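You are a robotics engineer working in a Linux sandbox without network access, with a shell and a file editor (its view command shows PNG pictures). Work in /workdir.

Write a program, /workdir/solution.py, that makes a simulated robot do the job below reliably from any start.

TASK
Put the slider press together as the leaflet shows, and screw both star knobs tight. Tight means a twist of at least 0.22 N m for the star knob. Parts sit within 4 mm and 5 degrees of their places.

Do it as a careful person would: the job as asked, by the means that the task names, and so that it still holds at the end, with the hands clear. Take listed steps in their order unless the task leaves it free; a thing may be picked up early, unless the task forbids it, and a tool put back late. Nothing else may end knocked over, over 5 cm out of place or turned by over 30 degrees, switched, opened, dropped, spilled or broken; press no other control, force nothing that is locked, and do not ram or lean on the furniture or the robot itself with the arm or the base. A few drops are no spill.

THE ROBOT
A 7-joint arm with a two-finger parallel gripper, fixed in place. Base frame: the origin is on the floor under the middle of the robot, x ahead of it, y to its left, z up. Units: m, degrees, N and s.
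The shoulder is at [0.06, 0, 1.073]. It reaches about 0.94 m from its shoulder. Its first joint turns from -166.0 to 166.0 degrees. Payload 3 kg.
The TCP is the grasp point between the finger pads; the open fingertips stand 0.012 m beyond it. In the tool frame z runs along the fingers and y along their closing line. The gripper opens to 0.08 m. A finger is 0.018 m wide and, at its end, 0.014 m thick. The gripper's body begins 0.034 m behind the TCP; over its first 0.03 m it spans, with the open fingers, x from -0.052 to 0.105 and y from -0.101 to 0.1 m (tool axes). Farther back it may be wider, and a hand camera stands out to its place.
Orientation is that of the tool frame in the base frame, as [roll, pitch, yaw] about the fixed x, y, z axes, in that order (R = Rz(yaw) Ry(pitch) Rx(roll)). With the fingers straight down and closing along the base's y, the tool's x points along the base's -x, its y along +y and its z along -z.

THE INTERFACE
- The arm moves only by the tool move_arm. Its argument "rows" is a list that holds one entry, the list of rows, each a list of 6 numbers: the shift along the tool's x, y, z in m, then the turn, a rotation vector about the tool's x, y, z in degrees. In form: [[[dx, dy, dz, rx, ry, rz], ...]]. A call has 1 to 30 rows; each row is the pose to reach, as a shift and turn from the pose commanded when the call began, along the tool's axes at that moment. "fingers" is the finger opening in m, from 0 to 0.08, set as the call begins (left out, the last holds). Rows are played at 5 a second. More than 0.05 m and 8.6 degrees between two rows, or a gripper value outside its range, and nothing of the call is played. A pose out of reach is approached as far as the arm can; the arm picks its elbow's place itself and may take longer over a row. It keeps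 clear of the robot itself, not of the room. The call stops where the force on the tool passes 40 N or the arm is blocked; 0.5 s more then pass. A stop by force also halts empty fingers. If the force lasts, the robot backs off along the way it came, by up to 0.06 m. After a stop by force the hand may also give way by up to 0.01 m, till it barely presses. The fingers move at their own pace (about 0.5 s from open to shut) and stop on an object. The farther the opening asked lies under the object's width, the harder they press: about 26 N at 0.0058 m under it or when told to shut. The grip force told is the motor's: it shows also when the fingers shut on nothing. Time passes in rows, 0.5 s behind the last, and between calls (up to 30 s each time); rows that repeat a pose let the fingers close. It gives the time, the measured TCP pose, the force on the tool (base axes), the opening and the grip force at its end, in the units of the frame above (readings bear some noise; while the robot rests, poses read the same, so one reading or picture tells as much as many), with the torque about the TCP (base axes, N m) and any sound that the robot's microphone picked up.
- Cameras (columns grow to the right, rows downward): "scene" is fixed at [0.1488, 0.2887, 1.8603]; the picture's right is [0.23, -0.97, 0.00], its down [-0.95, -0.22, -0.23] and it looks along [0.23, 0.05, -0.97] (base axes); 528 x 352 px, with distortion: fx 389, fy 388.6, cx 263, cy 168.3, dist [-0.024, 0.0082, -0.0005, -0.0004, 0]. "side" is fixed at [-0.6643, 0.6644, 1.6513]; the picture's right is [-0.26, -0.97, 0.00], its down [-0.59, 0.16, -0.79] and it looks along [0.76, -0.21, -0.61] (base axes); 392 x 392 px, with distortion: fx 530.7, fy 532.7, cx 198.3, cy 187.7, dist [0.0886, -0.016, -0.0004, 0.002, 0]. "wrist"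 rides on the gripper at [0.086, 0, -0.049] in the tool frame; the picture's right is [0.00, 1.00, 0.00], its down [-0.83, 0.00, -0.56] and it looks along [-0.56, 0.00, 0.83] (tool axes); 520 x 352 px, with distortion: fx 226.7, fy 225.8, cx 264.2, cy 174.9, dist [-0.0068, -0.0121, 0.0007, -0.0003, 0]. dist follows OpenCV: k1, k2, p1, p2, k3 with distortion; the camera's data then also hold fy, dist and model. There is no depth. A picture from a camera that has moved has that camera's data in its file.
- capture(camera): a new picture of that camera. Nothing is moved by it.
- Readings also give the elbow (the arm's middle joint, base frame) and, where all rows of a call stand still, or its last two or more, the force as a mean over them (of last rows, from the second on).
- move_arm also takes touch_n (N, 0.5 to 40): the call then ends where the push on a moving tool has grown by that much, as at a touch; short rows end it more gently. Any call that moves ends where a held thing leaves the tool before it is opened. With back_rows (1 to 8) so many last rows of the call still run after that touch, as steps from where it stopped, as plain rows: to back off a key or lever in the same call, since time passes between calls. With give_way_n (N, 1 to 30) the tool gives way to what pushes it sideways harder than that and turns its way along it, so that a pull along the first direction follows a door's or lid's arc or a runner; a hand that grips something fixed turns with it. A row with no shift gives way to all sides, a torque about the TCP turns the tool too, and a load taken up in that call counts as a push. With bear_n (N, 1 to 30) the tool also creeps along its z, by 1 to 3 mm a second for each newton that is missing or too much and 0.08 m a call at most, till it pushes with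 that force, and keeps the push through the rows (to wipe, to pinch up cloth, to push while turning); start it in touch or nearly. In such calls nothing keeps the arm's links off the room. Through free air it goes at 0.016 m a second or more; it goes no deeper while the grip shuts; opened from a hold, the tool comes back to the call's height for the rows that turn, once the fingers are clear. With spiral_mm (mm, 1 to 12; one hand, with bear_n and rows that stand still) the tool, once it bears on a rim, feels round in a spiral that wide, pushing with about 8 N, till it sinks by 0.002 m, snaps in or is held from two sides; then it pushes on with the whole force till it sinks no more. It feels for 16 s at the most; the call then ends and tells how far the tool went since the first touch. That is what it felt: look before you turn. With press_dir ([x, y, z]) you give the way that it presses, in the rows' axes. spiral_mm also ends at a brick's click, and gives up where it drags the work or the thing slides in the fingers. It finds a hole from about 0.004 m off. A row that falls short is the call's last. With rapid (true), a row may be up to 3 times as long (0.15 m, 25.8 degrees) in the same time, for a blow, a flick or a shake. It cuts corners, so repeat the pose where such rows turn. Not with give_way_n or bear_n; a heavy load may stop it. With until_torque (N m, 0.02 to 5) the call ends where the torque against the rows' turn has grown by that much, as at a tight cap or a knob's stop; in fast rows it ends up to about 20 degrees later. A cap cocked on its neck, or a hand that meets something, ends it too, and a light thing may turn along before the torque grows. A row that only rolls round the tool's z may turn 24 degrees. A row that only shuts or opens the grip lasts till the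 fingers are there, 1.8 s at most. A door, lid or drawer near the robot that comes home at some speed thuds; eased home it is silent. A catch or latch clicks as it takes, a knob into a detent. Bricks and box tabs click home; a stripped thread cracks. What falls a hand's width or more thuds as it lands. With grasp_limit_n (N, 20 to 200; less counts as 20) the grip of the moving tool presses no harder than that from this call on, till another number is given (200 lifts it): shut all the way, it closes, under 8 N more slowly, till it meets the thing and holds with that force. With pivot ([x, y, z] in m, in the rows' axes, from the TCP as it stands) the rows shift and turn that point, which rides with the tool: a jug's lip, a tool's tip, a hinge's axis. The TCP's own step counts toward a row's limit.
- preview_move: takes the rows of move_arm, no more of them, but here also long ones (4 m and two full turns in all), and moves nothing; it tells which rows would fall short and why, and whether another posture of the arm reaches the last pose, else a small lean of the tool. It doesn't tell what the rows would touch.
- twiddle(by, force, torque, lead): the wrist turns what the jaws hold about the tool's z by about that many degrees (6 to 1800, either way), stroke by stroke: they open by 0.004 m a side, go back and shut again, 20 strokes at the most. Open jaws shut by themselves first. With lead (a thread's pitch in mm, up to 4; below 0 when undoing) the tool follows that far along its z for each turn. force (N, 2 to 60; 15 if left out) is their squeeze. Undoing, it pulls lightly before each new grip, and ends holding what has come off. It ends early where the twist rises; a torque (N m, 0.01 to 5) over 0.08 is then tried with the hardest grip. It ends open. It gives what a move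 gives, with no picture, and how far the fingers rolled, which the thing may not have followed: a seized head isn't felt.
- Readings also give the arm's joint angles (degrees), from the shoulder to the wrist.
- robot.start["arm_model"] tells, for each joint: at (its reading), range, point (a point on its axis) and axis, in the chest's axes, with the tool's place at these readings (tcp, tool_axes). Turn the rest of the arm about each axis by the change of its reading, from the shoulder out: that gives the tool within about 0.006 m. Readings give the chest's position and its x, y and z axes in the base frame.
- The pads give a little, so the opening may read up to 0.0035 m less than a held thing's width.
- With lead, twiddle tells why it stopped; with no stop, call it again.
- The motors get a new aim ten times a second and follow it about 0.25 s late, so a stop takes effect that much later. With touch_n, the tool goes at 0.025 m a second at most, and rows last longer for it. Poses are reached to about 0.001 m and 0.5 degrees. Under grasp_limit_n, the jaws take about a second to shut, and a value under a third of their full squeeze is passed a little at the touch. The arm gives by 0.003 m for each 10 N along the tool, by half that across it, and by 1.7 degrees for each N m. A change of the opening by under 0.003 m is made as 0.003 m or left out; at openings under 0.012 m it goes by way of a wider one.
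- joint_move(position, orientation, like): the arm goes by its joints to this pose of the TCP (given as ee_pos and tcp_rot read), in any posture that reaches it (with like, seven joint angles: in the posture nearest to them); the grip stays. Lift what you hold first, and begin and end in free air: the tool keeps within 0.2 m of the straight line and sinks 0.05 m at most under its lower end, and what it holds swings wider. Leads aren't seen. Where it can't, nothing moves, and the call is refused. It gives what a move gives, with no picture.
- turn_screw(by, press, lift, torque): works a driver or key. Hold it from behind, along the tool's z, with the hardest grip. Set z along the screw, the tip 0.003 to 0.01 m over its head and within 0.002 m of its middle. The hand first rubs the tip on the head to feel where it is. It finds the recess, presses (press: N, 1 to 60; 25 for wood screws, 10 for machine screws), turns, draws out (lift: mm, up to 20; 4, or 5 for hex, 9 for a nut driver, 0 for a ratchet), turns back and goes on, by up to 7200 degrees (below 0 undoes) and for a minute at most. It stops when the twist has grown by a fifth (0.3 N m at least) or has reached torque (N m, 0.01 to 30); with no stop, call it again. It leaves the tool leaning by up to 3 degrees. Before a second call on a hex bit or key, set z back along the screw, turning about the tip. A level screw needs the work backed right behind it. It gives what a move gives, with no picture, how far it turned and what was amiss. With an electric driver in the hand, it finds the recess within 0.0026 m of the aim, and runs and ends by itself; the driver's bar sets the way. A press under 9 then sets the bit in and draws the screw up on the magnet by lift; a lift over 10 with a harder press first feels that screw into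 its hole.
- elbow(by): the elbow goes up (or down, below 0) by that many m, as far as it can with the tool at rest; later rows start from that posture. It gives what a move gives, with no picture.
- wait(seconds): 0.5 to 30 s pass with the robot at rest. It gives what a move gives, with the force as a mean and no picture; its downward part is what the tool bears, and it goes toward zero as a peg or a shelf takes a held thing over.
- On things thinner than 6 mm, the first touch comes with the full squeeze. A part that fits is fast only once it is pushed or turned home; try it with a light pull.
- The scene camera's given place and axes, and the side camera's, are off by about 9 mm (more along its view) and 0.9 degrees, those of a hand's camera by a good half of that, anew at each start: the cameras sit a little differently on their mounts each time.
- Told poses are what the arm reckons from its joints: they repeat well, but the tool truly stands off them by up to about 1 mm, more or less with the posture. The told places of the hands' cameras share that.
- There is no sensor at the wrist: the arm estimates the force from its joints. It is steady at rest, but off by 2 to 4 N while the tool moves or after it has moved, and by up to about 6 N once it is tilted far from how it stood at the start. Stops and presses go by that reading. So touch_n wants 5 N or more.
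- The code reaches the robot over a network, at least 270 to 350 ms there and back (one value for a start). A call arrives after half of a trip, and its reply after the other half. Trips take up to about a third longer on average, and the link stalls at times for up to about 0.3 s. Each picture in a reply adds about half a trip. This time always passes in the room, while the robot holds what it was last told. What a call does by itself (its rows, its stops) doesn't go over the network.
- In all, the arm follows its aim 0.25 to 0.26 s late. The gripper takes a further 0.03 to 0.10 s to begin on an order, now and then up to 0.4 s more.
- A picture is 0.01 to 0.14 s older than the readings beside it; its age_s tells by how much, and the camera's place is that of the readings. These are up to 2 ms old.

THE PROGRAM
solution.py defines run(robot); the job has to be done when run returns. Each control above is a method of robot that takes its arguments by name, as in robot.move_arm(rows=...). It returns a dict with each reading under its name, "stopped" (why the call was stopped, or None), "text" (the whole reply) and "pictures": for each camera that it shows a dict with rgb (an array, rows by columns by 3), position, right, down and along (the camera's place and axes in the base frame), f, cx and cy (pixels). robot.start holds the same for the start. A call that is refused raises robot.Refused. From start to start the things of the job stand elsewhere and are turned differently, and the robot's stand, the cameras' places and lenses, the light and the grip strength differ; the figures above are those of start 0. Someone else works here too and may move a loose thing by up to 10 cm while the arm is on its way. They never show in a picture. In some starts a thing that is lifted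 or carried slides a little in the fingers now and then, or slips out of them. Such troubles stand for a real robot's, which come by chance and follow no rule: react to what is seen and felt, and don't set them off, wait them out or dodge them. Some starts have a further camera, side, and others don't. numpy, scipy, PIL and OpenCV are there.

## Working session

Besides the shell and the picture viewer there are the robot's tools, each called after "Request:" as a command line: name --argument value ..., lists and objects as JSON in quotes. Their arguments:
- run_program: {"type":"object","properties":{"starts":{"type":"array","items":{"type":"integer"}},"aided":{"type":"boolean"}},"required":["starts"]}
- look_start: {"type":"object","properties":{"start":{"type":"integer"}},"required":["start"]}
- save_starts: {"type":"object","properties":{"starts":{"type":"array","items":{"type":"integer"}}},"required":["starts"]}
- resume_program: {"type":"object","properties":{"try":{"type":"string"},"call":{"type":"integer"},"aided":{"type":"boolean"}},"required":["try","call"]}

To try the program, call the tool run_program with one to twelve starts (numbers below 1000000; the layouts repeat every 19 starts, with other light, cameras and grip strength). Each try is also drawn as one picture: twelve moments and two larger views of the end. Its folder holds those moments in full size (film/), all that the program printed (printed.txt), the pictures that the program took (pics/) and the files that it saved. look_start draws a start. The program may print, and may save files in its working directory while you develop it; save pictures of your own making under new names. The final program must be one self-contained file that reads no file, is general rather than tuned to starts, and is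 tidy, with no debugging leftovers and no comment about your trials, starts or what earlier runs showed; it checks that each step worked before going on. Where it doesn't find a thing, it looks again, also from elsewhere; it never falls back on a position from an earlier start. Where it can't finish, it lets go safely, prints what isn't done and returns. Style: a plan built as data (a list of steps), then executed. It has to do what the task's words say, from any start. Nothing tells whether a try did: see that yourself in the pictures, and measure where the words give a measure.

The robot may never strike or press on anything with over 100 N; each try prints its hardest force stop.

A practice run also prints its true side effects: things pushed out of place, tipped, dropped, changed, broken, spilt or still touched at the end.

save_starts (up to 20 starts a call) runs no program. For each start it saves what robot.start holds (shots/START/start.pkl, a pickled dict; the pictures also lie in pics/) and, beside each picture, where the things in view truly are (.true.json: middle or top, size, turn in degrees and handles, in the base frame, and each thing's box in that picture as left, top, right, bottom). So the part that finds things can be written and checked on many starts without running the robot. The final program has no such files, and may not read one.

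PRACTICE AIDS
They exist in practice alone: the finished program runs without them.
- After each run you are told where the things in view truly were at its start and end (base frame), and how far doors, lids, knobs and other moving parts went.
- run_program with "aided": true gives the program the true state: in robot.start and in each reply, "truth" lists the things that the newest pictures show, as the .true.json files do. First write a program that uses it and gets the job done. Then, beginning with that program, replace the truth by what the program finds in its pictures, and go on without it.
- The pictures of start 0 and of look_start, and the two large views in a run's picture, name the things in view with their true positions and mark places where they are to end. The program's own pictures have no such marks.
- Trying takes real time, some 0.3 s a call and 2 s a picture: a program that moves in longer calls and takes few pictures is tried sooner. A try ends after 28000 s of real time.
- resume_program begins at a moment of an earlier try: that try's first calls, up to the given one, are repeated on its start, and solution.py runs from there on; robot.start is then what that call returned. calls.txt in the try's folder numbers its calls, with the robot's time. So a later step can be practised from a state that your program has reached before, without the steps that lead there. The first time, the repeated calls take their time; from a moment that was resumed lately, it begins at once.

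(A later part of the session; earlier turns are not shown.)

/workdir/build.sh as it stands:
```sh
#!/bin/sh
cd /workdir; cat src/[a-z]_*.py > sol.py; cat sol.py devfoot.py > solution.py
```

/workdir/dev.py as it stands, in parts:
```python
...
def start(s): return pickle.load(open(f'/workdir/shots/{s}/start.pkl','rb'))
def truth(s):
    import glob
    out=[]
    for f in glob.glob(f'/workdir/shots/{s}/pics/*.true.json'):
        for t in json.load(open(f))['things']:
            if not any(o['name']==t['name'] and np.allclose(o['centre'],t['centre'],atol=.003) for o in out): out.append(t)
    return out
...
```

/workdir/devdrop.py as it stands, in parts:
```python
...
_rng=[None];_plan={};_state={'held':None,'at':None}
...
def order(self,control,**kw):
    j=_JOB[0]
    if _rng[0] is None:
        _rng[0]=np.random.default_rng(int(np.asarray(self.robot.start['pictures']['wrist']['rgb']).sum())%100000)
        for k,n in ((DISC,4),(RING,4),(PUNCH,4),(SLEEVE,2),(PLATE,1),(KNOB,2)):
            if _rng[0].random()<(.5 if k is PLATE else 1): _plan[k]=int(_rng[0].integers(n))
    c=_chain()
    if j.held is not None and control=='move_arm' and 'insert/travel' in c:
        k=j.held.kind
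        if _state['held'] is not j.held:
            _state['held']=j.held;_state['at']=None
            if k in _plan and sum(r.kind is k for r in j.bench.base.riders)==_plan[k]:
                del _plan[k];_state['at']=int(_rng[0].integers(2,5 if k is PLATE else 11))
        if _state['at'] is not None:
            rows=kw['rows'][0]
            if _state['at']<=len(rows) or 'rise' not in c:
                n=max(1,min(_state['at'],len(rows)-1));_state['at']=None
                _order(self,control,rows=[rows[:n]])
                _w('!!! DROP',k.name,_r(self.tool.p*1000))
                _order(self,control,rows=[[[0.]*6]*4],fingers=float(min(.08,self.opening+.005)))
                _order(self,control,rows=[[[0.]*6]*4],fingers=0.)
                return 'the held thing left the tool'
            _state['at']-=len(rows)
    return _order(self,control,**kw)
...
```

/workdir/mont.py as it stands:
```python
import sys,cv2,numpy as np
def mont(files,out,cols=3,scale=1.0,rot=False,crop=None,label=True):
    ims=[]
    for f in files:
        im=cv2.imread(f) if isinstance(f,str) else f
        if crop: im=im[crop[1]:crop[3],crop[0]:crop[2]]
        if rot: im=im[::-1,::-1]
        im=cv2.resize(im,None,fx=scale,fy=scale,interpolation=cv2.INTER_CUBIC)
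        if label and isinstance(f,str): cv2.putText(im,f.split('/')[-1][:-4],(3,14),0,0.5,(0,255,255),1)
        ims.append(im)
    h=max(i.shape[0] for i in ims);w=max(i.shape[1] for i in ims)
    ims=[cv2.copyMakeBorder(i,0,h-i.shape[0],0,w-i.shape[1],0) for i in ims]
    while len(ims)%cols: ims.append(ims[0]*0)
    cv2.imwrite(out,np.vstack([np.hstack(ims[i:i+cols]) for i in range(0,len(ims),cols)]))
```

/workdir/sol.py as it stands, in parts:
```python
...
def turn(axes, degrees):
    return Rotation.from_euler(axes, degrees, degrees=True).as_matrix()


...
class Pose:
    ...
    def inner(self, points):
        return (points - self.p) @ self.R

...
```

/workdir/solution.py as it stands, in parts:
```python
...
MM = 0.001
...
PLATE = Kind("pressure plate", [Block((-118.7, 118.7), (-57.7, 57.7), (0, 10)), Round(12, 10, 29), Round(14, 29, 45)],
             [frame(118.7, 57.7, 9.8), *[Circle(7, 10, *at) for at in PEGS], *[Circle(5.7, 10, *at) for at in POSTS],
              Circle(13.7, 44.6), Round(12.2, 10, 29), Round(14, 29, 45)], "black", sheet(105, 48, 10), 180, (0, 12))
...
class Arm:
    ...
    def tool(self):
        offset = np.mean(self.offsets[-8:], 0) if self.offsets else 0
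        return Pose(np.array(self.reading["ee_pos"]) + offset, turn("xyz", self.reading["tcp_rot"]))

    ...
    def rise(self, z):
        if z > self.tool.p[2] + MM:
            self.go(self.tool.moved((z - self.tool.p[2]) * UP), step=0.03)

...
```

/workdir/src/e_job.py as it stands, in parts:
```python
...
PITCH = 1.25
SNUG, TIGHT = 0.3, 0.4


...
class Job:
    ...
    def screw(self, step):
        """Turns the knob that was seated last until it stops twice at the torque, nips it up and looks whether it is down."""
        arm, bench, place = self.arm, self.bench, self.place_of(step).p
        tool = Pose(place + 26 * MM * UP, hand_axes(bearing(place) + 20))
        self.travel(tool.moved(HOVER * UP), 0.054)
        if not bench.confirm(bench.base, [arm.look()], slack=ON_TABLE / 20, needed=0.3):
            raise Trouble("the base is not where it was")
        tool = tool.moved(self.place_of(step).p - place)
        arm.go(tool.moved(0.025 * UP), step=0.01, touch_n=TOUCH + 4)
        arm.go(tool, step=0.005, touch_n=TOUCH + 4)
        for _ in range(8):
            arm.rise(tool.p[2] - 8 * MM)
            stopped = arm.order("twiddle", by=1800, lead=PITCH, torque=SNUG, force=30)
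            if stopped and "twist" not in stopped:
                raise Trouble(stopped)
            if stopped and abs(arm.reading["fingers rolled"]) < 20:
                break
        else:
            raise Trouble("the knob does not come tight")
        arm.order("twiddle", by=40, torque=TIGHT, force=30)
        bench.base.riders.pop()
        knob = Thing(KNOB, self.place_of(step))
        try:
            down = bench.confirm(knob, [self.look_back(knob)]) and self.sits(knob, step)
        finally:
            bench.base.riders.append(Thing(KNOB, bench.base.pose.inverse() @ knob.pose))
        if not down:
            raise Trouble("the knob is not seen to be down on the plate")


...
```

Request:
run_program --starts '[27,33,34,35,36,19]' --aided true

```text
start 27: the program ran to its end; ended at 1038 s after 350 calls; force stops 0; side effects: none; picture: runs/027_start27/film.png
truly, at the start (base frame, m): press base middle [0.475, 0.386, 0.793], turned -121.0 degrees; floor disc middle [0.114, 0.622, 0.75], turned 150.0 degrees; mould ring middle [0.137, 0.738, 0.759], turned -150.0 degrees; patty punch middle [0.415, 0.658, 0.778], turned -45.0 degrees; floor disc middle [0.271, 0.514, 0.75], turned -45.0 degrees; mould ring middle [0.343, 0.586, 0.763], turned -45.0 degrees; patty punch middle [0.842, 0.083, 0.774], turned -28.0 degrees; floor disc middle [0.252, 0.676, 0.75], turned -73.0 degrees; mould ring middle [0.298, 0.776, 0.763], turned -45.0 degrees; patty punch middle [0.703, 0.201, 0.778], turned -45.0 degrees; floor disc middle [0.212, 0.573, 0.75], turned -45.0 degrees; mould ring middle [0.356, 0.717, 0.763], turned -45.0 degrees; patty punch middle [0.728, 0.132, 0.778], turned -140.0 degrees; pressure plate middle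 [0.783, 0.281, 0.767], turned -45.0 degrees; spacer sleeve middle [0.757, 0.182, 0.775], turned 35.0 degrees; spacer sleeve middle [0.755, 0.044, 0.771], turned 128.0 degrees
truly, at the end (base frame, m): press base middle [0.474, 0.386, 0.793], turned -121.0 degrees; floor disc middle [0.461, 0.446, 0.764], turned 104.0 degrees; mould ring middle [0.415, 0.37, 0.777], turned -110.0 degrees; patty punch middle [0.415, 0.371, 0.804], turned -78.0 degrees; floor disc middle [0.533, 0.402, 0.764], turned -82.0 degrees; mould ring middle [0.534, 0.401, 0.777], turned -76.0 degrees; patty punch middle [0.461, 0.446, 0.804], turned 6.0 degrees; floor disc middle [0.488, 0.326, 0.764], turned -101.0 degrees; mould ring middle [0.461, 0.446, 0.777], turned -99.0 degrees; patty punch middle [0.534, 0.401, 0.804], turned -29.0 degrees; floor disc middle [0.415, 0.37, 0.764], turned -98.0 degrees; mould ring middle [0.488, 0.326, 0.777], turned -73.0 degrees; patty punch middle [0.488, 0.326, 0.804], turned -101.0 degrees; pressure plate middle [0.475, 0.386, 0.843], turned 59.0 degrees; spacer sleeve middle [0.528, 0.475, 0.789], turned 70.0 degrees; spacer sleeve middle [0.421, 0.297, 0.789], turned 174.0 degrees

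start 33: the program ran to its end; ended at 1235 s after 408 calls; force stops 0; side effects: none; picture: runs/027_start33/film.png
truly, at the start (base frame, m): press base middle [0.496, 0.44, 0.793], turned 148.0 degrees; floor disc middle [0.094, 0.61, 0.75], turned -45.0 degrees; mould ring middle [0.165, 0.682, 0.763], turned -45.0 degrees; patty punch middle [0.355, 0.638, 0.778], turned -45.0 degrees; floor disc middle [0.212, 0.493, 0.75], turned -45.0 degrees; mould ring middle [0.284, 0.566, 0.763], turned -45.0 degrees; patty punch middle [0.609, 0.224, 0.778], turned -45.0 degrees; floor disc middle [0.225, 0.624, 0.75], turned -45.0 degrees; mould ring middle [0.207, 0.751, 0.763], turned -122.0 degrees; patty punch middle [0.668, 0.165, 0.778], turned -45.0 degrees; floor disc middle [0.153, 0.551, 0.75], turned -45.0 degrees; mould ring middle [0.306, 0.694, 0.763], turned 53.0 degrees; patty punch middle [0.726, 0.107, 0.778], turned -45.0 degrees; pressure plate middle [0.747, 0.245, 0.767], turned -45.0 degrees; spacer sleeve middle [0.787, 0.03, 0.771], turned 159.0 degrees; spacer sleeve middle [0.715, -0.028, 0.771], turned -16.0 degrees
truly, at the end (base frame, m): press base middle [0.495, 0.439, 0.793], turned 148.0 degrees; floor disc middle [0.48, 0.499, 0.764], turned -109.0 degrees; mould ring middle [0.556, 0.453, 0.777], turned -79.0 degrees; patty punch middle [0.435, 0.428, 0.804], turned -67.0 degrees; floor disc middle [0.509, 0.38, 0.764], turned -89.0 degrees; mould ring middle [0.479, 0.499, 0.777], turned -83.0 degrees; patty punch middle [0.509, 0.38, 0.804], turned -37.0 degrees; floor disc middle [0.435, 0.427, 0.764], turned -62.0 degrees; mould ring middle [0.509, 0.38, 0.777], turned 160.0 degrees; patty punch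 middle [0.48, 0.5, 0.804], turned -35.0 degrees; floor disc middle [0.555, 0.453, 0.764], turned -79.0 degrees; mould ring middle [0.435, 0.428, 0.777], turned 62.0 degrees; patty punch middle [0.556, 0.453, 0.804], turned -10.0 degrees; pressure plate middle [0.496, 0.44, 0.843], turned -32.0 degrees; spacer sleeve middle [0.583, 0.384, 0.789], turned -167.0 degrees; spacer sleeve middle [0.407, 0.494, 0.789], turned 56.0 degrees
seat floor disc, attempt 1: stopped in row 4: the held thing left the tool; the commanded pose is now the measured one
seat floor disc, attempt 2: stopped in row 4: the held thing left the tool; the commanded pose is now the measured one
seat punch, attempt 1: something is not where it was

start 34: the program ran to its end; ended at 1175 s after 411 calls; force stops 0; side effects: none; picture: runs/027_start34/film.png
truly, at the start (base frame, m): press base middle [0.492, 0.351, 0.793], turned -126.0 degrees; floor disc middle [0.153, 0.561, 0.75], turned -45.0 degrees; mould ring middle [0.226, 0.633, 0.763], turned -45.0 degrees; patty punch middle [0.415, 0.588, 0.778], turned -45.0 degrees; floor disc middle [0.213, 0.493, 0.75], turned 138.0 degrees; mould ring middle [0.343, 0.515, 0.763], turned -45.0 degrees; patty punch middle [0.617, 0.177, 0.778], turned -43.0 degrees; floor disc middle [0.267, 0.559, 0.75], turned 99.0 degrees; mould ring middle [0.298, 0.705, 0.763], turned -45.0 degrees; patty punch middle [0.677, 0.121, 0.778], turned -43.0 degrees; floor disc middle [0.189, 0.712, 0.746], turned -112.0 degrees; mould ring middle [0.356, 0.646, 0.763], turned -45.0 degrees; patty punch middle [0.84, 0.018, 0.774], turned -17.0 degrees; pressure plate middle [0.754, 0.203, 0.767], turned -43.0 degrees; spacer sleeve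 middle [0.609, 0.096, 0.775], turned -84.0 degrees; spacer sleeve middle [0.677, 0.034, 0.775], turned -8.0 degrees
truly, at the end (base frame, m): press base middle [0.492, 0.35, 0.793], turned -126.0 degrees; floor disc middle [0.501, 0.29, 0.764], turned -78.0 degrees; mould ring middle [0.484, 0.411, 0.777], turned -117.0 degrees; patty punch middle [0.431, 0.34, 0.804], turned -82.0 degrees; floor disc middle [0.432, 0.34, 0.764], turned 82.0 degrees; mould ring middle [0.501, 0.29, 0.777], turned -64.0 degrees; patty punch middle [0.483, 0.411, 0.804], turned -23.0 degrees; floor disc middle [0.553, 0.362, 0.764], turned 58.0 degrees; mould ring middle [0.432, 0.34, 0.777], turned -4.0 degrees; patty punch middle [0.501, 0.29, 0.804], turned -12.0 degrees; floor disc middle [0.484, 0.412, 0.764], turned -172.0 degrees; mould ring middle [0.553, 0.362, 0.777], turned -88.0 degrees; patty punch middle [0.553, 0.361, 0.804], turned 16.0 degrees; pressure plate middle [0.492, 0.351, 0.843], turned 54.0 degrees; spacer sleeve middle [0.432, 0.266, 0.789], turned -53.0 degrees; spacer sleeve middle [0.552, 0.435, 0.789], turned 36.0 degrees
seat floor disc, attempt 1: the fingers shut to 0 mm, not on the floor disc

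start 35: the program ran to its end; ended at 1026 s after 346 calls; force stops 0; side effects: none; picture: runs/027_start35/film.png
truly, at the start (base frame, m): press base middle [0.438, 0.297, 0.793], turned 144.0 degrees; floor disc middle [0.123, 0.55, 0.75], turned -7.0 degrees; mould ring middle [0.242, 0.658, 0.763], turned -41.0 degrees; patty punch middle [0.415, 0.601, 0.778], turned -43.0 degrees; floor disc middle [0.277, 0.451, 0.75], turned -43.0 degrees; mould ring middle [0.346, 0.526, 0.763], turned -43.0 degrees; patty punch middle [0.628, 0.164, 0.778], turned 127.0 degrees; floor disc middle [0.285, 0.582, 0.75], turned -43.0 degrees; mould ring middle [0.293, 0.713, 0.763], turned -43.0 degrees; patty punch middle [0.739, 0.1, 0.778], turned 118.0 degrees; floor disc middle [0.228, 0.513, 0.75], turned 106.0 degrees; mould ring middle [0.354, 0.657, 0.763], turned -43.0 degrees; patty punch middle [0.829, -0.003, 0.774], turned -149.0 degrees; pressure plate middle [0.783, 0.21, 0.767], turned -45.0 degrees; spacer sleeve middle [0.603, 0.084, 0.775], turned 44.0 degrees; spacer sleeve middle [0.74, -0.092, 0.771], turned -168.0 degrees
truly, at the end (base frame, m): press base middle [0.437, 0.297, 0.793], turned 144.0 degrees; floor disc middle [0.376, 0.289, 0.764], turned -41.0 degrees; mould ring middle [0.376, 0.289, 0.777], turned -38.0 degrees; patty punch middle [0.447, 0.238, 0.804], turned -83.0 degrees; floor disc middle [0.426, 0.359, 0.764], turned -95.0 degrees; mould ring middle [0.497, 0.307, 0.777], turned -61.0 degrees; patty punch middle [0.376, 0.289, 0.804], turned 149.0 degrees; floor disc middle [0.497, 0.306, 0.764], turned -68.0 degrees; mould ring middle [0.447, 0.237, 0.777], turned -113.0 degrees; patty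 punch middle [0.426, 0.359, 0.804], turned 128.0 degrees; floor disc middle [0.447, 0.237, 0.764], turned 61.0 degrees; mould ring middle [0.426, 0.358, 0.777], turned -86.0 degrees; patty punch middle [0.497, 0.307, 0.804], turned -105.0 degrees; pressure plate middle [0.437, 0.298, 0.843], turned -36.0 degrees; spacer sleeve middle [0.521, 0.237, 0.789], turned 70.0 degrees; spacer sleeve middle [0.353, 0.358, 0.789], turned -111.0 degrees

start 36: the program ran to its end; ended at 1070 s after 367 calls; force stops 0; side effects: none; picture: runs/027_start36/film.png
truly, at the start (base frame, m): press base middle [0.48, 0.496, 0.793], turned -46.0 degrees; floor disc middle [0.114, 0.657, 0.75], turned -41.0 degrees; mould ring middle [0.189, 0.623, 0.763], turned 135.0 degrees; patty punch middle [0.362, 0.69, 0.778], turned -25.0 degrees; floor disc middle [0.244, 0.687, 0.75], turned -83.0 degrees; mould ring middle [0.306, 0.627, 0.763], turned -41.0 degrees; patty punch middle [0.597, 0.278, 0.778], turned -33.0 degrees; floor disc middle [0.097, 0.759, 0.746], turned -59.0 degrees; mould ring middle [0.239, 0.804, 0.763], turned 142.0 degrees; patty punch middle [0.665, 0.242, 0.778], turned -45.0 degrees; floor disc middle [0.24, 0.553, 0.75], turned 26.0 degrees; mould ring middle [0.31, 0.758, 0.763], turned -41.0 degrees; patty punch middle [0.741, 0.169, 0.778], turned -122.0 degrees; pressure plate middle [0.745, 0.322, 0.767], turned -45.0 degrees; spacer sleeve middle [0.572, 0.187, 0.775], turned -26.0 degrees; spacer sleeve middle [0.778, 0.116, 0.771], turned -41.0 degrees
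truly, at the end (base frame, m): press base middle [0.479, 0.496, 0.793], turned -46.0 degrees; floor disc middle [0.478, 0.435, 0.764], turned -121.0 degrees; mould ring middle [0.478, 0.435, 0.777], turned 44.0 degrees; patty punch middle [0.48, 0.558, 0.804], turned -80.0 degrees; floor disc middle [0.48, 0.558, 0.764], turned -131.0 degrees; mould ring middle [0.541, 0.494, 0.777], turned -74.0 degrees; patty punch middle [0.479, 0.435, 0.804], turned -47.0 degrees; floor disc middle [0.418, 0.498, 0.764], turned -117.0 degrees; mould ring middle [0.418, 0.498, 0.777], turned 119.0 degrees; patty punch middle [0.54, 0.494, 0.804], turned -33.0 degrees; floor disc middle [0.54, 0.494, 0.764], turned -7.0 degrees; mould ring middle [0.48, 0.557, 0.777], turned -5.0 degrees; patty punch middle [0.418, 0.499, 0.804], turned -73.0 degrees; pressure plate middle [0.479, 0.496, 0.843], turned -46.0 degrees; spacer sleeve middle [0.551, 0.421, 0.789], turned -10.0 degrees; spacer sleeve middle [0.407, 0.571, 0.789], turned 15.0 degrees
seat floor disc, attempt 1: something is not where it was

start 19: the program ran to its end; ended at 1026 s after 346 calls; force stops 0; side effects: none; picture: runs/027_start19/film.png
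truly, at the start (base frame, m): press base middle [0.497, 0.385, 0.793], turned -140.0 degrees; floor disc middle [0.072, 0.673, 0.746], turned 72.0 degrees; mould ring middle [0.19, 0.668, 0.763], turned -45.0 degrees; patty punch middle [0.38, 0.623, 0.778], turned -45.0 degrees; floor disc middle [0.235, 0.479, 0.75], turned -45.0 degrees; mould ring middle [0.308, 0.551, 0.763], turned -45.0 degrees; patty punch middle [0.601, 0.183, 0.778], turned -117.0 degrees; floor disc middle [0.261, 0.619, 0.75], turned 19.0 degrees; mould ring middle [0.262, 0.74, 0.763], turned -45.0 degrees; patty punch middle [0.675, 0.15, 0.778], turned -42.0 degrees; floor disc middle [0.141, 0.594, 0.75], turned 69.0 degrees; mould ring middle [0.321, 0.682, 0.763], turned -45.0 degrees; patty punch middle [0.752, 0.092, 0.778], turned -28.0 degrees; pressure plate middle [0.75, 0.234, 0.767], turned -42.0 degrees; spacer sleeve middle [0.581, 0.093, 0.775], turned -121.0 degrees; spacer sleeve middle [0.717, 0.016, 0.775], turned 100.0 degrees
truly, at the end (base frame, m): press base middle [0.495, 0.385, 0.793], turned -140.0 degrees; floor disc middle [0.434, 0.39, 0.764], turned -6.0 degrees; mould ring middle [0.434, 0.389, 0.777], turned -28.0 degrees; patty punch middle [0.556, 0.38, 0.804], turned -67.0 degrees; floor disc middle [0.489, 0.324, 0.764], turned -91.0 degrees; mould ring middle [0.556, 0.381, 0.777], turned -73.0 degrees; patty punch middle [0.489, 0.324, 0.804], turned -106.0 degrees; floor disc middle [0.556, 0.381, 0.764], turned -10.0 degrees; mould ring middle [0.501, 0.447, 0.777], turned -133.0 degrees; patty punch middle [0.502, 0.447, 0.804], turned -26.0 degrees; floor disc middle [0.501, 0.447, 0.764], turned 19.0 degrees; mould ring middle [0.489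, 0.324, 0.777], turned -84.0 degrees; patty punch middle [0.435, 0.39, 0.804], turned -29.0 degrees; pressure plate middle [0.495, 0.386, 0.843], turned 40.0 degrees; spacer sleeve middle [0.415, 0.319, 0.789], turned -94.0 degrees; spacer sleeve middle [0.575, 0.451, 0.789], turned 139.0 degrees
```

```bash
cd /workdir; cat > sum.sh <<'E'
#!/bin/sh
for d in runs/$1_start*; do echo "== $d elbow calls $(grep -c ' elbow {' $d/trace.txt)"; grep -nE "!!!|SLID|examine|scan|thud|crack" $d/trace.txt | cut -c1-170; grep "touch short" $d/trace.txt | awk '{printf "%s ",$3}'; echo; grep twiddle $d/trace.txt | sed -E "s/.*'torque': ([0-9.]+).*\] (.*)\{'fingers rolled': ([-0-9]+).*/\3:\2/" | cut -c1-8 | tr '\n' '|'; echo; done
E
chmod +x sum.sh; ./sum.sh 027
```

```text
== runs/027_start19 elbow calls 0
-0.0 -0.2 0.1 -0.0 0.2 -0.3 -0.2 -0.3 -0.3 0.0 0.0 0.1 -0.3 -0.1 4.4 0.4 -0.5 -0.5 
1020: |900: |235:the |1:the tw|1:the tw|1040: |900: |208:the |1:the tw|1:the tw|
== runs/027_start27 elbow calls 0
225:   hold ring was [5.2, -0.1, 35.1] d [0.6, -0.0, 4.5] rot [0.0, 0.0, 0.0] ev 0.77 truth-est [0.4, 0.8, -0.6] tilt 1/0.1 SLID
482:   hold star knob was [0.0, 0.0, 24.4] d [-0.0, -0.0, 4.0] rot [0.0, 0.0, 0.0] ev 0.72  SLID
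-0.7 -0.2 0.0 -0.3 -0.4 -0.5 0.1 2.1 1.8 0.3 -0.4 -0.2 -0.3 66.0 -0.1 -0.1 0.1 -0.4 7.1 -0.6 
1020: |900: |235:the |1:the tw|1:the tw|1050: |890: |235:the |1:the tw|1:the tw|
== runs/027_start33 elbow calls 0
114:!!! TROUBLE stopped in row 4: the held thing left the tool; the commanded pose is now the measured one
135:   examine floor disc True d [0.5, -0.3, 0.0] at [224.8, 621.5, 749.8] ev 0.77 truth-est [-0.8, 1.5, 0.2] tilt 0/0.0
151:!!! TROUBLE stopped in row 4: the held thing left the tool; the commanded pose is now the measured one
173:   examine floor disc True d [0.5, -0.1, -0.3] at [436.5, 425.6, 763.5] ev 0.84 truth-est [-1.5, 1.4, 0.5] tilt 0/2.3
313:!!! TROUBLE something is not where it was
333:   examine punch True d [0.2, -0.6, 0.0] at [581.5, 212.6, 778.5] ev 0.74 truth-est [-0.5, 1.4, -0.5] tilt 0/0.0
0.1 0.2 0.2 -0.2 0.4 -0.1 0.1 0.1 -0.2 0.4 0.3 -0.1 -0.1 0.3 -0.8 -0.6 
1050: |900: |241:the |414:the |1:the tw|40: |1050: |900: |234:the |1:the tw|40: |
== runs/027_start34 elbow calls 1
35:   hold floor disc was [0.0, 0.0, 14.1] d [-0.0, 0.0, 2.5] rot [0.0, 0.0, 0.0] ev 0.57 truth-est [0.6, -0.1, -0.5] tilt 0/0.4 SLID
58:!!! TROUBLE the fingers shut to 0 mm, not on the floor disc
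80:   examine floor disc True d [-0.5, 0.4, 0.0] at [168.8, 569.4, 749.8] ev 0.80 truth-est [1.2, -0.4, 0.2] tilt 0/0.0
97:   hold floor disc was [-0.1, -0.0, 14.7] d [0.0, -0.0, 2.9] rot [0.0, 0.0, 0.0] ev 0.48 truth-est [0.8, -0.3, 0.2] tilt 1/0.3 SLID
0.3 -0.3 2.9 0.2 3.1 2.7 3.0 3.3 4.2 3.7 3.4 4.4 3.9 3.6 3.9 0.2 -0.3 0.4 -0.2 -0.0 -0.0 -0.0 0.2 -0.3 0.1 0.0 3.5 0.3 -0.6 -0.5 
1020: |900: |234:the |1:the tw|1:the tw|1050: |900: |209:the |0:the tw|1:the tw|
== runs/027_start35 elbow calls 0
-0.2 -0.3 -0.3 -0.0 0.1 -0.2 0.0 -0.0 0.2 0.0 0.3 0.3 9.4 0.1 0.2 0.8 -0.4 -0.1 
1060: |900: |209:the |2:the tw|1:the tw|1020: |900: |260:the |0:the tw|1:the tw|
== runs/027_start36 elbow calls 0
82:!!! TROUBLE something is not where it was
102:   examine floor disc True d [-0.3, 0.2, 0.0] at [213.3, 733.7, 749.8] ev 0.81 truth-est [0.7, 0.3, 0.2] tilt 0/0.0
-0.1 0.2 -0.1 0.0 0.3 -0.2 0.1 0.2 -0.1 0.2 0.0 0.2 0.2 0.0 0.8 -0.4 -0.7 
1050: |900: |234:the |11:the t|40: |1050: |900: |223:the |1:the tw|1:the tw|
```

```bash
cd /workdir; for d in runs/02[347]_start*; do echo "$d $(grep -m1 'fetch/grip' $d/trace.txt | grep -oE ' g[0-9]+ ') $(grep "'torque': 0.4" $d/trace.txt | grep -oE "rolled': [-0-9.]+" | tr '\n' ' ')"; done; grep twiddle runs/027_start33/trace.txt | sed -E 's/ j\[[^]]*\]//' | cut -c1-260; sed -n 85,150p runs/027_start34/trace.txt | grep -E "hold|touch short|choose|confirm|grip" | cut -c1-170
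```

```text
runs/023_start22  g35  rolled': 1.0 rolled': 0.0 
runs/023_start24  g36  rolled': 1.0 rolled': 1.0 
runs/023_start26  g25  rolled': 1.0 rolled': 1.0 
runs/023_start28  g23  rolled': 1.0 rolled': 1.0 
runs/023_start29  g33  rolled': 1.0 rolled': 1.0 
runs/023_start37  g34  rolled': 1.0 rolled': 1.0 
runs/024_start23  g24  rolled': 1.0 rolled': 1.0 
runs/024_start30  g22  rolled': 1.0 rolled': 1.0 
runs/024_start31  g35  rolled': 1.0 
runs/027_start19  g33  rolled': 1.0 rolled': 1.0 
runs/027_start27  g26  rolled': 1.0 rolled': 1.0 
runs/027_start33  g20  rolled': 40.0 rolled': 40.0 
runs/027_start34  g23  rolled': 1.0 rolled': 1.0 
runs/027_start35  g33  rolled': 1.0 rolled': 1.0 
runs/027_start36  g26  rolled': 40.0 rolled': 1.0 
#371 t840 screw twiddle {'by': 1800, 'lead': 1.25, 'torque': 0.3, 'force': 30} -> [585.4, 383.7, 854.4] [-179.0, 0.0, 86.1] F[1.6, -0.5, 1.0] T[0.08, 0.08, -0.13] w54.5 g0  {'fingers rolled': 1050.0, 'strokes': 7}
#372 t902 screw twiddle {'by': 1800, 'lead': 1.25, 'torque': 0.3, 'force': 30} -> [584.2, 384.4, 853.0] [-179.0, -0.3, 86.3] F[0.4, -0.3, 1.3] T[0.08, -0.06, -0.09] w54.2 g0  {'fingers rolled': 900.0, 'strokes': 6}
#373 t935 screw twiddle {'by': 1800, 'lead': 1.25, 'torque': 0.3, 'force': 30} -> [584.1, 381.6, 852.6] [179.6, -0.4, -103.5] F[1.3, -0.3, 1.1] T[0.07, 0.0, -0.15] w54.5 g0 the twist at the wrist rose to the torque asked for {'fingers rolled': 241.0, 'strokes'
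#374 t986 screw twiddle {'by': 1800, 'lead': 1.25, 'torque': 0.3, 'force': 30} -> [584.0, 383.2, 855.5] [179.9, 0.1, -20.4] F[0.7, -0.4, 0.5] T[0.25, -0.16, -0.27] w52.8 g0 the twist at the wrist rose to the torque asked for {'fingers rolled': 414.0, 'strokes'
#375 t998 screw twiddle {'by': 1800, 'lead': 1.25, 'torque': 0.3, 'force': 30} -> [583.8, 383.2, 855.6] [-179.9, 0.1, -23.3] F[0.5, -0.1, 1.7] T[0.12, -0.02, -0.21] w53.0 g0 the twist at the wrist rose to the torque asked for {'fingers rolled': 1.0, 'strokes':
#376 t1004 screw twiddle {'by': 40, 'torque': 0.4, 'force': 30} -> [584.0, 383.4, 855.8] [-180.0, 0.2, -63.2] F[1.4, -1.2, 0.7] T[0.21, -0.08, -0.05] w53.3 g0  {'fingers rolled': 40.0, 'strokes': 1}
#401 t1108 screw twiddle {'by': 1800, 'lead': 1.25, 'torque': 0.3, 'force': 30} -> [408.5, 493.7, 853.3] [180.0, -0.2, 103.6] F[0.2, -0.8, 1.8] T[0.16, -0.05, -0.16] w54.4 g0  {'fingers rolled': 1050.0, 'strokes': 7}
#402 t1170 screw twiddle {'by': 1800, 'lead': 1.25, 'torque': 0.3, 'force': 30} -> [408.4, 494.3, 852.0] [179.4, -0.4, 102.9] F[0.9, -1.7, 0.3] T[0.23, 0.07, -0.21] w54.4 g0  {'fingers rolled': 900.0, 'strokes': 6}
#403 t1205 screw twiddle {'by': 1800, 'lead': 1.25, 'torque': 0.3, 'force': 30} -> [408.4, 493.2, 852.1] [-179.7, 0.8, -77.7] F[1.1, 0.6, 1.5] T[-0.08, 0.02, -0.14] w54.4 g0 the twist at the wrist rose to the torque asked for {'fingers rolled': 234.0, 'strokes
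#404 t1216 screw twiddle {'by': 1800, 'lead': 1.25, 'torque': 0.3, 'force': 30} -> [408.2, 493.4, 852.1] [179.9, 0.8, -79.3] F[2.0, -0.5, 1.7] T[0.16, 0.2, -0.12] w52.5 g0 the twist at the wrist rose to the torque asked for {'fingers rolled': 1.0, 'strokes': 2
#405 t1231 screw twiddle {'by': 40, 'torque': 0.4, 'force': 30} -> [408.3, 493.0, 852.3] [179.5, 0.7, -118.5] F[1.7, 0.2, 0.5] T[0.11, 0.08, -0.2] w53.0 g0  {'fingers rolled': 40.0, 'strokes': 2}
   confirm floor disc True d [-0.12, 0.28, 0.0] yaw 0.01 at [169.2, 569.2, 744.0] ev 0.81 truth-est [0.8, -0.2, 0.2] tilt 0/0.0
#73 t192 seat/fetch/grip move_arm {'rows': '3:[0.0, 0.0, 0.0, 0.0, 0.0, 0.0]', 'fingers': 0.0} -> [169.8, 568.2, 758.6] [179.9, 0.2, -80.0] F[-0.5, -0.2, 1.4] T[0.06, -0.
   choose n=36 0.1s floor disc at [431.0, 341.0, 758.0] lean 0 tool [-0.1, -0.1, 14.7] roll 2 tilt 0 w51/60 room 7.9 reach 294 effort 0.0
#76 seat/insert/check_hold/look/look capture
   hold floor disc was [-0.1, -0.0, 14.7] d [0.0, -0.0, -0.6] rot [0.0, 0.0, 0.0] ev 0.44 truth-est [-0.1, -0.0, -0.7] tilt 0/0.4 
   confirm base True d [0.3, 0.33, 0.0] yaw 0.12 at [492.1, 351.3, 740.0] ev 0.71 truth-est [-0.1, -0.3, -0.5] tilt 0/0.0
#78 seat/insert/check_hold/look/look capture
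   hold floor disc was [-0.1, -0.0, 14.7] d [0.0, -0.0, 2.9] rot [0.0, 0.0, 0.0] ev 0.48 truth-est [0.8, -0.3, 0.2] tilt 1/0.3 SLID
   touch short -0.3 lateral before [-0.3, 0.4] after [0.2, -0.0]
#82 t210 seat/insert/let_go/grip move_arm {'rows': '3:[0.0, 0.0, 0.0, 0.0, 0.0, 0.0]', 'fingers': 0.0596} -> [431.9, 339.7, 775.1] [179.8, 0.3, -135.5] F[-0.9, 1.3, 1.0] 
   confirm base True d [0.48, -0.15, 0.0] yaw -0.08 at [492.3, 351.3, 740.0] ev 0.69 truth-est [-0.3, -0.3, -0.5] tilt 0/0.0
   confirm floor disc True d [0.05, 0.11, 0.0] yaw -0.01 at [431.3, 340.9, 758.0] ev 0.84 truth-est [0.7, -0.9, 0.2] tilt 0/0.0
   choose n=26784 1.4s floor disc at [267.0, 559.0, 744.0] lean 0 tool [0.0, 0.0, 14.5] roll 20 tilt 0 w51/65 room 7.0 reach 200 effort -3.8
   confirm floor disc True d [0.35, 0.46, 0.0] yaw 0.01 at [266.9, 559.1, 744.0] ev 0.81 truth-est [0.1, -0.1, 0.2] tilt 0/0.0
#91 t226 seat/fetch/grip move_arm {'rows': '3:[0.0, 0.0, 0.0, 0.0, 0.0, 0.0]', 'fingers': 0.0} -> [267.2, 557.9, 758.3] [179.9, 0.3, -90.2] F[-0.3, -0.6, 1.4] T[-0.04, -0
   choose n=36 0.1s floor disc at [553.0, 362.0, 758.0] lean 0 tool [-0.1, -0.1, 14.5] roll 12 tilt 0 w51/60 room 7.3 reach 189 effort 0.0
#94 seat/insert/check_hold/look/look capture
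   hold floor disc was [-0.0, -0.0, 14.5] d [-0.0, 0.0, -0.1] rot [0.0, 0.0, 0.0] ev 0.51 truth-est [0.8, -0.3, 0.2] tilt 0/0.0 
   confirm base True d [0.03, 0.47, 0.0] yaw -0.17 at [492.3, 351.7, 740.0] ev 0.78 truth-est [-0.3, -0.7, -0.5] tilt 0/0.0
#96 seat/insert/check_hold/look/look capture
   hold floor disc was [-0.0, -0.0, 14.5] d [-0.0, 0.0, -0.4] rot [0.0, 0.0, 0.0] ev 0.63 truth-est [1.0, -0.7, -0.4] tilt 0/0.1 
   touch short 2.9 lateral before [0.2, 0.5] after [0.5, -0.5]
   touch short 0.2 lateral before [0.0, 0.0] after [-0.5, 0.1]
#101 t245 seat/insert/let_go/grip move_arm {'rows': '3:[0.0, 0.0, 0.0, 0.0, 0.0, 0.0]', 'fingers': 0.0596} -> [553.8, 361.1, 772.5] [179.3, 0.2, -131.2] F[0.4, -0.3, 1.4]
   confirm base True d [-0.06, -0.08, 0.0] yaw -0.07 at [492.4, 352.1, 740.0] ev 0.72 truth-est [-0.4, -1.1, -0.5] tilt 0/0.0
   confirm floor disc True d [-0.3, -0.63, 0.0] yaw 0.01 at [552.8, 362.2, 758.0] ev 0.80 truth-est [1.2, -0.2, 0.2] tilt 0/0.0
   choose n=13392 0.6s floor disc at [189.0, 712.0, 740.0] lean 0 tool [0.0, 0.0, 14.5] roll 40 tilt 0 w51/65 room 7.5 reach 74 effort -3.8
   confirm floor disc True d [0.24, 0.66, 0.0] yaw 0.02 at [189.0, 712.7, 740.0] ev 0.79 truth-est [-0.0, -0.7, 0.2] tilt 0/0.0
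#110 t262 seat/fetch/grip move_arm {'rows': '3:[0.0, 0.0, 0.0, 0.0, 0.0, 0.0]', 'fingers': 0.0} -> [189.5, 712.0, 753.8] [180.0, -0.1, -59.8] F[-0.6, -0.8, 0.1] T[0.03, -
   choose n=36 0.2s floor disc at [483.0, 413.0, 758.0] lean 0 tool [0.3, 0.5, 14.1] roll 17 tilt 0 w51/60 room 6.3 reach 206 effort 0.0
#113 seat/insert/check_hold/look/look capture
   hold floor disc was [0.5, 0.0, 14.1] d [-0.0, 0.0, -0.2] rot [0.0, 0.0, 0.0] ev 0.63 truth-est [0.7, 0.0, -0.6] tilt 0/0.3 
   confirm base True d [0.38, -0.04, 0.0] yaw -0.16 at [492.8, 352.1, 740.0] ev 0.71 truth-est [-0.8, -1.1, -0.5] tilt 0/0.0
```

```bash
cd /workdir; sed -n 150,260p runs/027_start34/trace.txt | grep -E "hold floor|touch short|confirm|touch_down" | sed -E "s/seat\/insert\/press_home\/touch_down\/touch_down move_arm//; s/ j\[[^]]*\]//; s/\{'rows.*\} ->//; s/stopped.*//" | cut -c1-150 | head -48
```

```text
   confirm base True d [0.38, -0.04, 0.0] yaw -0.16 at [492.8, 352.1, 740.0] ev 0.71 truth-est [-0.8, -1.1, -0.5] tilt 0/0.0
   hold floor disc was [0.5, -0.0, 14.1] d [-0.0, 0.0, -0.6] rot [0.0, 0.0, 0.0] ev 0.67 truth-est [0.7, -0.1, 0.1] tilt 0/0.3 
#118 t278   [484.5, 411.9, 775.0] [-179.9, -0.2, -118.8] F[-0.8, 0.3, 1.1] T[-0.15, -0.21, 0.21] w50.6 g23 
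   touch short 3.1 lateral before [0.6, -0.1] after [-0.1, -0.6]
#119 t280   [484.3, 411.7, 774.6] [-179.9, -0.2, -118.8] F[-0.9, 0.6, 0.2] T[-0.13, -0.34, 0.14] w50.6 g23 
   touch short 2.7 lateral before [0.0, 0.0] after [-0.2, -0.2]
   hold floor disc was [0.5, -0.0, 14.1] d [0.0, -0.0, -0.5] rot [0.0, 0.0, 0.0] ev 0.69 truth-est [0.5, -0.7, -0.7] tilt 1/0.1 
#125 t288   [484.0, 412.4, 774.9] [179.8, 0.2, -118.8] F[-2.0, 0.1, 1.0] T[-0.07, -0.21, 0.04] w50.6 g23 
   touch short 3.0 lateral before [0.3, 0.6] after [-0.4, 0.0]
#126 t290   [484.7, 412.4, 775.2] [-179.9, -0.2, -118.8] F[-2.1, -0.3, 1.4] T[0.06, -0.4, 0.1] w50.6 g23 
   touch short 3.3 lateral before [0.0, 0.0] after [0.7, 0.0]
   hold floor disc was [0.5, 0.0, 14.1] d [-0.0, 0.0, -0.7] rot [0.0, 0.0, 0.0] ev 0.68 truth-est [0.3, -0.1, -0.2] tilt 1/0.4 
#132 t297   [485.9, 412.4, 776.1] [-179.9, -0.2, -118.8] F[0.2, 0.2, 1.9] T[-0.09, -0.16, 0.04] w50.6 g23 
   touch short 4.2 lateral before [0.4, -0.3] after [0.1, -0.3]
#133 t299   [485.4, 412.4, 775.6] [-179.9, -0.2, -118.8] F[0.6, -0.1, 1.3] T[-0.06, -0.09, -0.08] w50.6 g23 
   touch short 3.7 lateral before [0.0, 0.0] after [-0.5, 0.0]
#134 t301   [485.3, 412.3, 775.3] [-179.9, -0.2, -118.8] F[0.6, 0.2, 1.3] T[-0.11, -0.12, 0.0] w50.6 g23 
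   touch short 3.4 lateral before [0.0, 0.0] after [-0.1, -0.1]
   hold floor disc was [0.5, 0.0, 14.1] d [0.0, 0.0, -0.6] rot [0.0, 0.0, 0.0] ev 0.60 truth-est [0.9, -0.2, -0.3] tilt 2/0.2 
#140 t309   [485.4, 413.6, 776.3] [179.8, -0.3, -118.8] F[-0.9, -0.6, 1.0] T[-0.11, -0.23, -0.05] w50.6 g23 
   touch short 4.4 lateral before [0.0, -0.6] after [0.4, -0.2]
#141 t311   [484.7, 413.4, 775.8] [180.0, -0.1, -118.4] F[-1.5, -0.1, 1.0] T[-0.02, -0.3, 0.01] w50.6 g23 
   touch short 3.9 lateral before [0.0, 0.0] after [-0.7, -0.2]
   hold floor disc was [0.5, 0.0, 14.1] d [0.0, -0.0, -0.3] rot [0.0, 0.0, 0.0] ev 0.54 truth-est [0.6, -0.1, 0.4] tilt 2/0.1 
#147 t318   [483.8, 413.9, 775.5] [-179.9, -0.2, -119.0] F[-0.6, -1.1, 1.4] T[0.04, -0.32, 0.15] w50.6 g23 
   touch short 3.6 lateral before [-0.0, 0.6] after [0.1, 0.1]
#148 t320   [484.0, 414.2, 775.8] [-179.9, -0.1, -118.9] F[-1.5, -1.7, 4.3] T[-0.01, -0.13, -0.02] w50.6 g23 
   touch short 3.9 lateral before [0.0, 0.0] after [0.2, 0.3]
   hold floor disc was [0.5, 0.0, 14.1] d [0.0, 0.0, -0.4] rot [0.0, 0.0, 0.0] ev 0.45 truth-est [0.3, -0.3, -0.2] tilt 3/0.0 
#154 t328   [482.9, 411.9, 772.1] [-180.0, -0.1, -119.0] F[-0.7, -2.8, 2.7] T[0.2, -0.23, 0.21] w50.9 g23 
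   touch short 0.2 lateral before [-0.0, -0.1] after [-0.2, -0.9]
   confirm base True d [0.04, -0.12, 0.0] yaw -0.17 at [492.9, 352.4, 740.0] ev 0.75 truth-est [-0.9, -1.4, -0.5] tilt 0/0.0
   confirm floor disc True d [-1.47, -0.57, 0.0] yaw 0.00 at [482.3, 412.8, 758.0] ev 0.78 truth-est [0.7, -0.8, 0.2] tilt 0/0.0
   confirm ring True d [-0.08, 0.82, 0.0] yaw -0.18 at [343.0, 516.5, 744.0] ev 0.87 truth-est [-0.0, -1.5, 0.0] tilt 0/0.0
   confirm base True d [-1.03, -0.97, 0.0] yaw 0.09 at [491.9, 351.4, 740.0] ev 0.85 truth-est [0.1, -0.4, -0.5] tilt 0/0.0
#172 t362   [502.0, 290.1, 792.3] [179.9, 0.2, -119.7] F[-1.0, 0.1, 1.7] T[-0.04, -0.37, 0.07] w58.2 g23 
   touch short -0.3 lateral before [0.3, -0.7] after [0.6, 0.3]
   confirm base True d [-0.42, -0.46, 0.0] yaw 0.07 at [491.5, 351.0, 740.0] ev 0.84 truth-est [0.5, -0.0, -0.5] tilt 0/0.0
   confirm ring True d [0.08, 0.23, 0.0] yaw 0.05 at [500.9, 290.8, 758.0] ev 0.82 truth-est [0.1, -0.8, 0.0] tilt 0/0.0
   confirm ring True d [-0.32, 1.55, 0.0] yaw -0.10 at [297.5, 706.2, 744.0] ev 0.83 truth-est [0.5, -1.2, 0.0] tilt 0/0.0
   confirm base True d [0.37, 0.22, 0.0] yaw 0.24 at [491.9, 351.2, 740.0] ev 0.77 truth-est [0.1, -0.2, -0.5] tilt 0/0.0
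```

Request:
save_starts --starts '[500001,500022,600013,700104,800555,912346,123457,234568,345679,456780,567891,678902]'

```text
shots/500001: start.pkl, pics/000_scene.true.json, pics/000_wrist.true.json, pics/000_side.true.json
shots/500022: start.pkl, pics/000_scene.true.json, pics/000_wrist.true.json, pics/000_side.true.json
shots/600013: start.pkl, pics/000_scene.true.json, pics/000_wrist.true.json, pics/000_side.true.json
shots/700104: start.pkl, pics/000_scene.true.json, pics/000_wrist.true.json, pics/000_side.true.json
shots/800555: start.pkl, pics/000_scene.true.json, pics/000_wrist.true.json, pics/000_side.true.json
shots/912346: start.pkl, pics/000_scene.true.json, pics/000_wrist.true.json, pics/000_side.true.json
shots/123457: start.pkl, pics/000_scene.true.json, pics/000_wrist.true.json, pics/000_side.true.json
shots/234568: start.pkl, pics/000_scene.true.json, pics/000_wrist.true.json, pics/000_side.true.json
shots/345679: start.pkl, pics/000_scene.true.json, pics/000_wrist.true.json, pics/000_side.true.json
shots/456780: start.pkl, pics/000_scene.true.json, pics/000_wrist.true.json, pics/000_side.true.json
shots/567891: start.pkl, pics/000_scene.true.json, pics/000_wrist.true.json, pics/000_side.true.json
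shots/678902: start.pkl, pics/000_scene.true.json, pics/000_wrist.true.json, pics/000_side.true.json
```

```bash
cd /workdir; python - <<'E'
from dev import *
import os
for s in sorted(map(int,os.listdir('shots'))):
    if s<1000 and s%6: continue
    st=start(s);p=st['pictures']['wrist'];T=Pose(np.array(st['ee_pos']),turn('xyz',st['tcp_rot']))
    b=[t for t in truth(s) if t['name']=='press base']
    print(s,np.array(st['chest position'])*1000,np.array(st['arm_model']['point'][0])*1000,T.inner(np.array(p['position']))*1000,np.array(p['along'])@T.R,round(p['f']),p['rgb'].shape,T.p*1000,b and b[0]['foot_top_z'])
E
```

```text
0 [   0.2    0.1 1073. ] [60.  0.  0.] [ 86.9   1.  -49.6] [-0.56 -0.    0.83] 227 (352, 520, 3) [ 400.5  -35.1 1022.1] [0.74, 0.847]
6 [   0.2    0.1 1073.1] [60.  0.  0.] [ 86.5    0.65 -49.  ] [-0.56  0.    0.83] 227 (352, 520, 3) [ 522.7   52.3 1007. ] [0.74, 0.847]
12 [  -0.1    0.1 1073.1] [60.  0.  0.] [ 84.6  -0.2 -49.2] [-0.56 -0.    0.83] 227 (352, 520, 3) [ 406.4   15.9 1041.5] [0.74, 0.847]
18 [   0.     0.  1072.9] [60.  0.  0.] [ 84.9  -0.2 -49.2] [-0.56  0.    0.83] 227 (352, 520, 3) [ 413.5  -93.4 1041.1] [0.74, 0.847]
123457 [   0.1    0.  1073.1] [60.  0.  0.] [ 86.41  -1.2  -49.25] [-0.56 -0.    0.83] 227 (352, 520, 3) [ 466.2  104.  1059.1] [0.74, 0.847]
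234568 [  -0.1    0.1 1073. ] [60.  0.  0.] [ 84.8    0.05 -49.5 ] [-0.56 -0.    0.83] 227 (352, 520, 3) [ 459.7   18.7 1082.7] [0.74, 0.847]
345679 [  -0.1   -0.2 1072.9] [60.  0.  0.] [ 86.1   1.  -49.5] [-0.56 -0.    0.83] 227 (352, 520, 3) [ 471.3   15.2 1074.9] [0.74, 0.847]
456780 [  -0.     0.  1072.9] [60.  0.  0.] [ 87.   -1.  -49.1] [-0.56 -0.    0.83] 227 (352, 520, 3) [ -18.6  469.1 1010.1] [0.74, 0.847]
500001 [   0.    -0.1 1073. ] [60.  0.  0.] [ 86.6  -1.1 -49.1] [-0.56  0.    0.83] 227 (352, 520, 3) [ 176.   513.8 1033.2] [0.74, 0.847]
500022 [  -0.     0.2 1072.9] [60.  0.  0.] [ 86.    1.1 -49.4] [-0.56  0.    0.83] 227 (352, 520, 3) [ 467.8  129.  1050.3] [0.74, 0.847]
567891 [   0.1    0.  1073. ] [60.  0.  0.] [ 86.2    0.95 -48.9 ] [-0.56 -0.    0.83] 227 (352, 520, 3) [ 464.   153.1 1031.1] [0.74, 0.847]
600013 [  -0.     0.2 1073.1] [60.  0.  0.] [ 84.8  -0.1 -49.3] [-0.56 -0.    0.83] 227 (352, 520, 3) [ 412.7  254.5 1037.1] [0.74, 0.847]
678902 [   0.     0.  1073.1] [60.  0.  0.] [ 86.9  -0.8 -49.2] [-0.56 -0.    0.83] 227 (352, 520, 3) [ 109.   375.  1060.1] [0.74, 0.847]
700104 [   0.1    0.2 1073.1] [60.  0.  0.] [ 84.9  -0.8 -49.4] [-0.56 -0.    0.83] 227 (352, 520, 3) [ 517.1   56.2 1005.3] [0.74, 0.847]
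800555 [   0.     0.1 1073. ] [60.  0.  0.] [ 84.99   0.11 -49.15] [-0.56 -0.    0.83] 227 (352, 520, 3) [ 409.4  110.  1084.1] [0.74, 0.847]
912346 [  -0.1   -0.1 1073.1] [60.  0.  0.] [ 85.2   -1.05 -49.4 ] [-0.56  0.    0.83] 227 (352, 520, 3) [ 172.6  416.7 1064.2] [0.74, 0.847]
```

```bash
cd /workdir; python - <<'E'
def edit(p,*pairs):
    s=open(p).read()
    for a,b in pairs:
        assert s.count(a)==1,(s.count(a),a)
        s=s.replace(a,b)
    open(p,'w').write(s)
edit('src/e_job.py',
("SNUG, TIGHT = 0.3, 0.4\n","TWISTS = 4 * [0.3] + 4 * [0.26]     # N m; the lesser one is for fingers that slip before the greater\nNIP = 0.4\n"),
("        for _ in range(8):\n            arm.rise(tool.p[2] - 8 * MM)","        for torque in TWISTS:\n            arm.rise(tool.p[2] - 8 * MM)"),
("torque=SNUG, force=30)","torque=torque, force=30)"),
("torque=TIGHT, force=30)","torque=NIP, force=30)"),
("until it stops twice at the torque, nips it up","until it gives no more at a tight twist, nips it up"))
edit('devdrop.py',("integers(2,5 if k is PLATE else 11))","integers(3,5) if k is PLATE else _rng[0].integers(8,15))"))
E
./build.sh; cat devdrop.py >> solution.py; python -c "import solution"; rm -f trace.txt
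```

```text
(no output)
```

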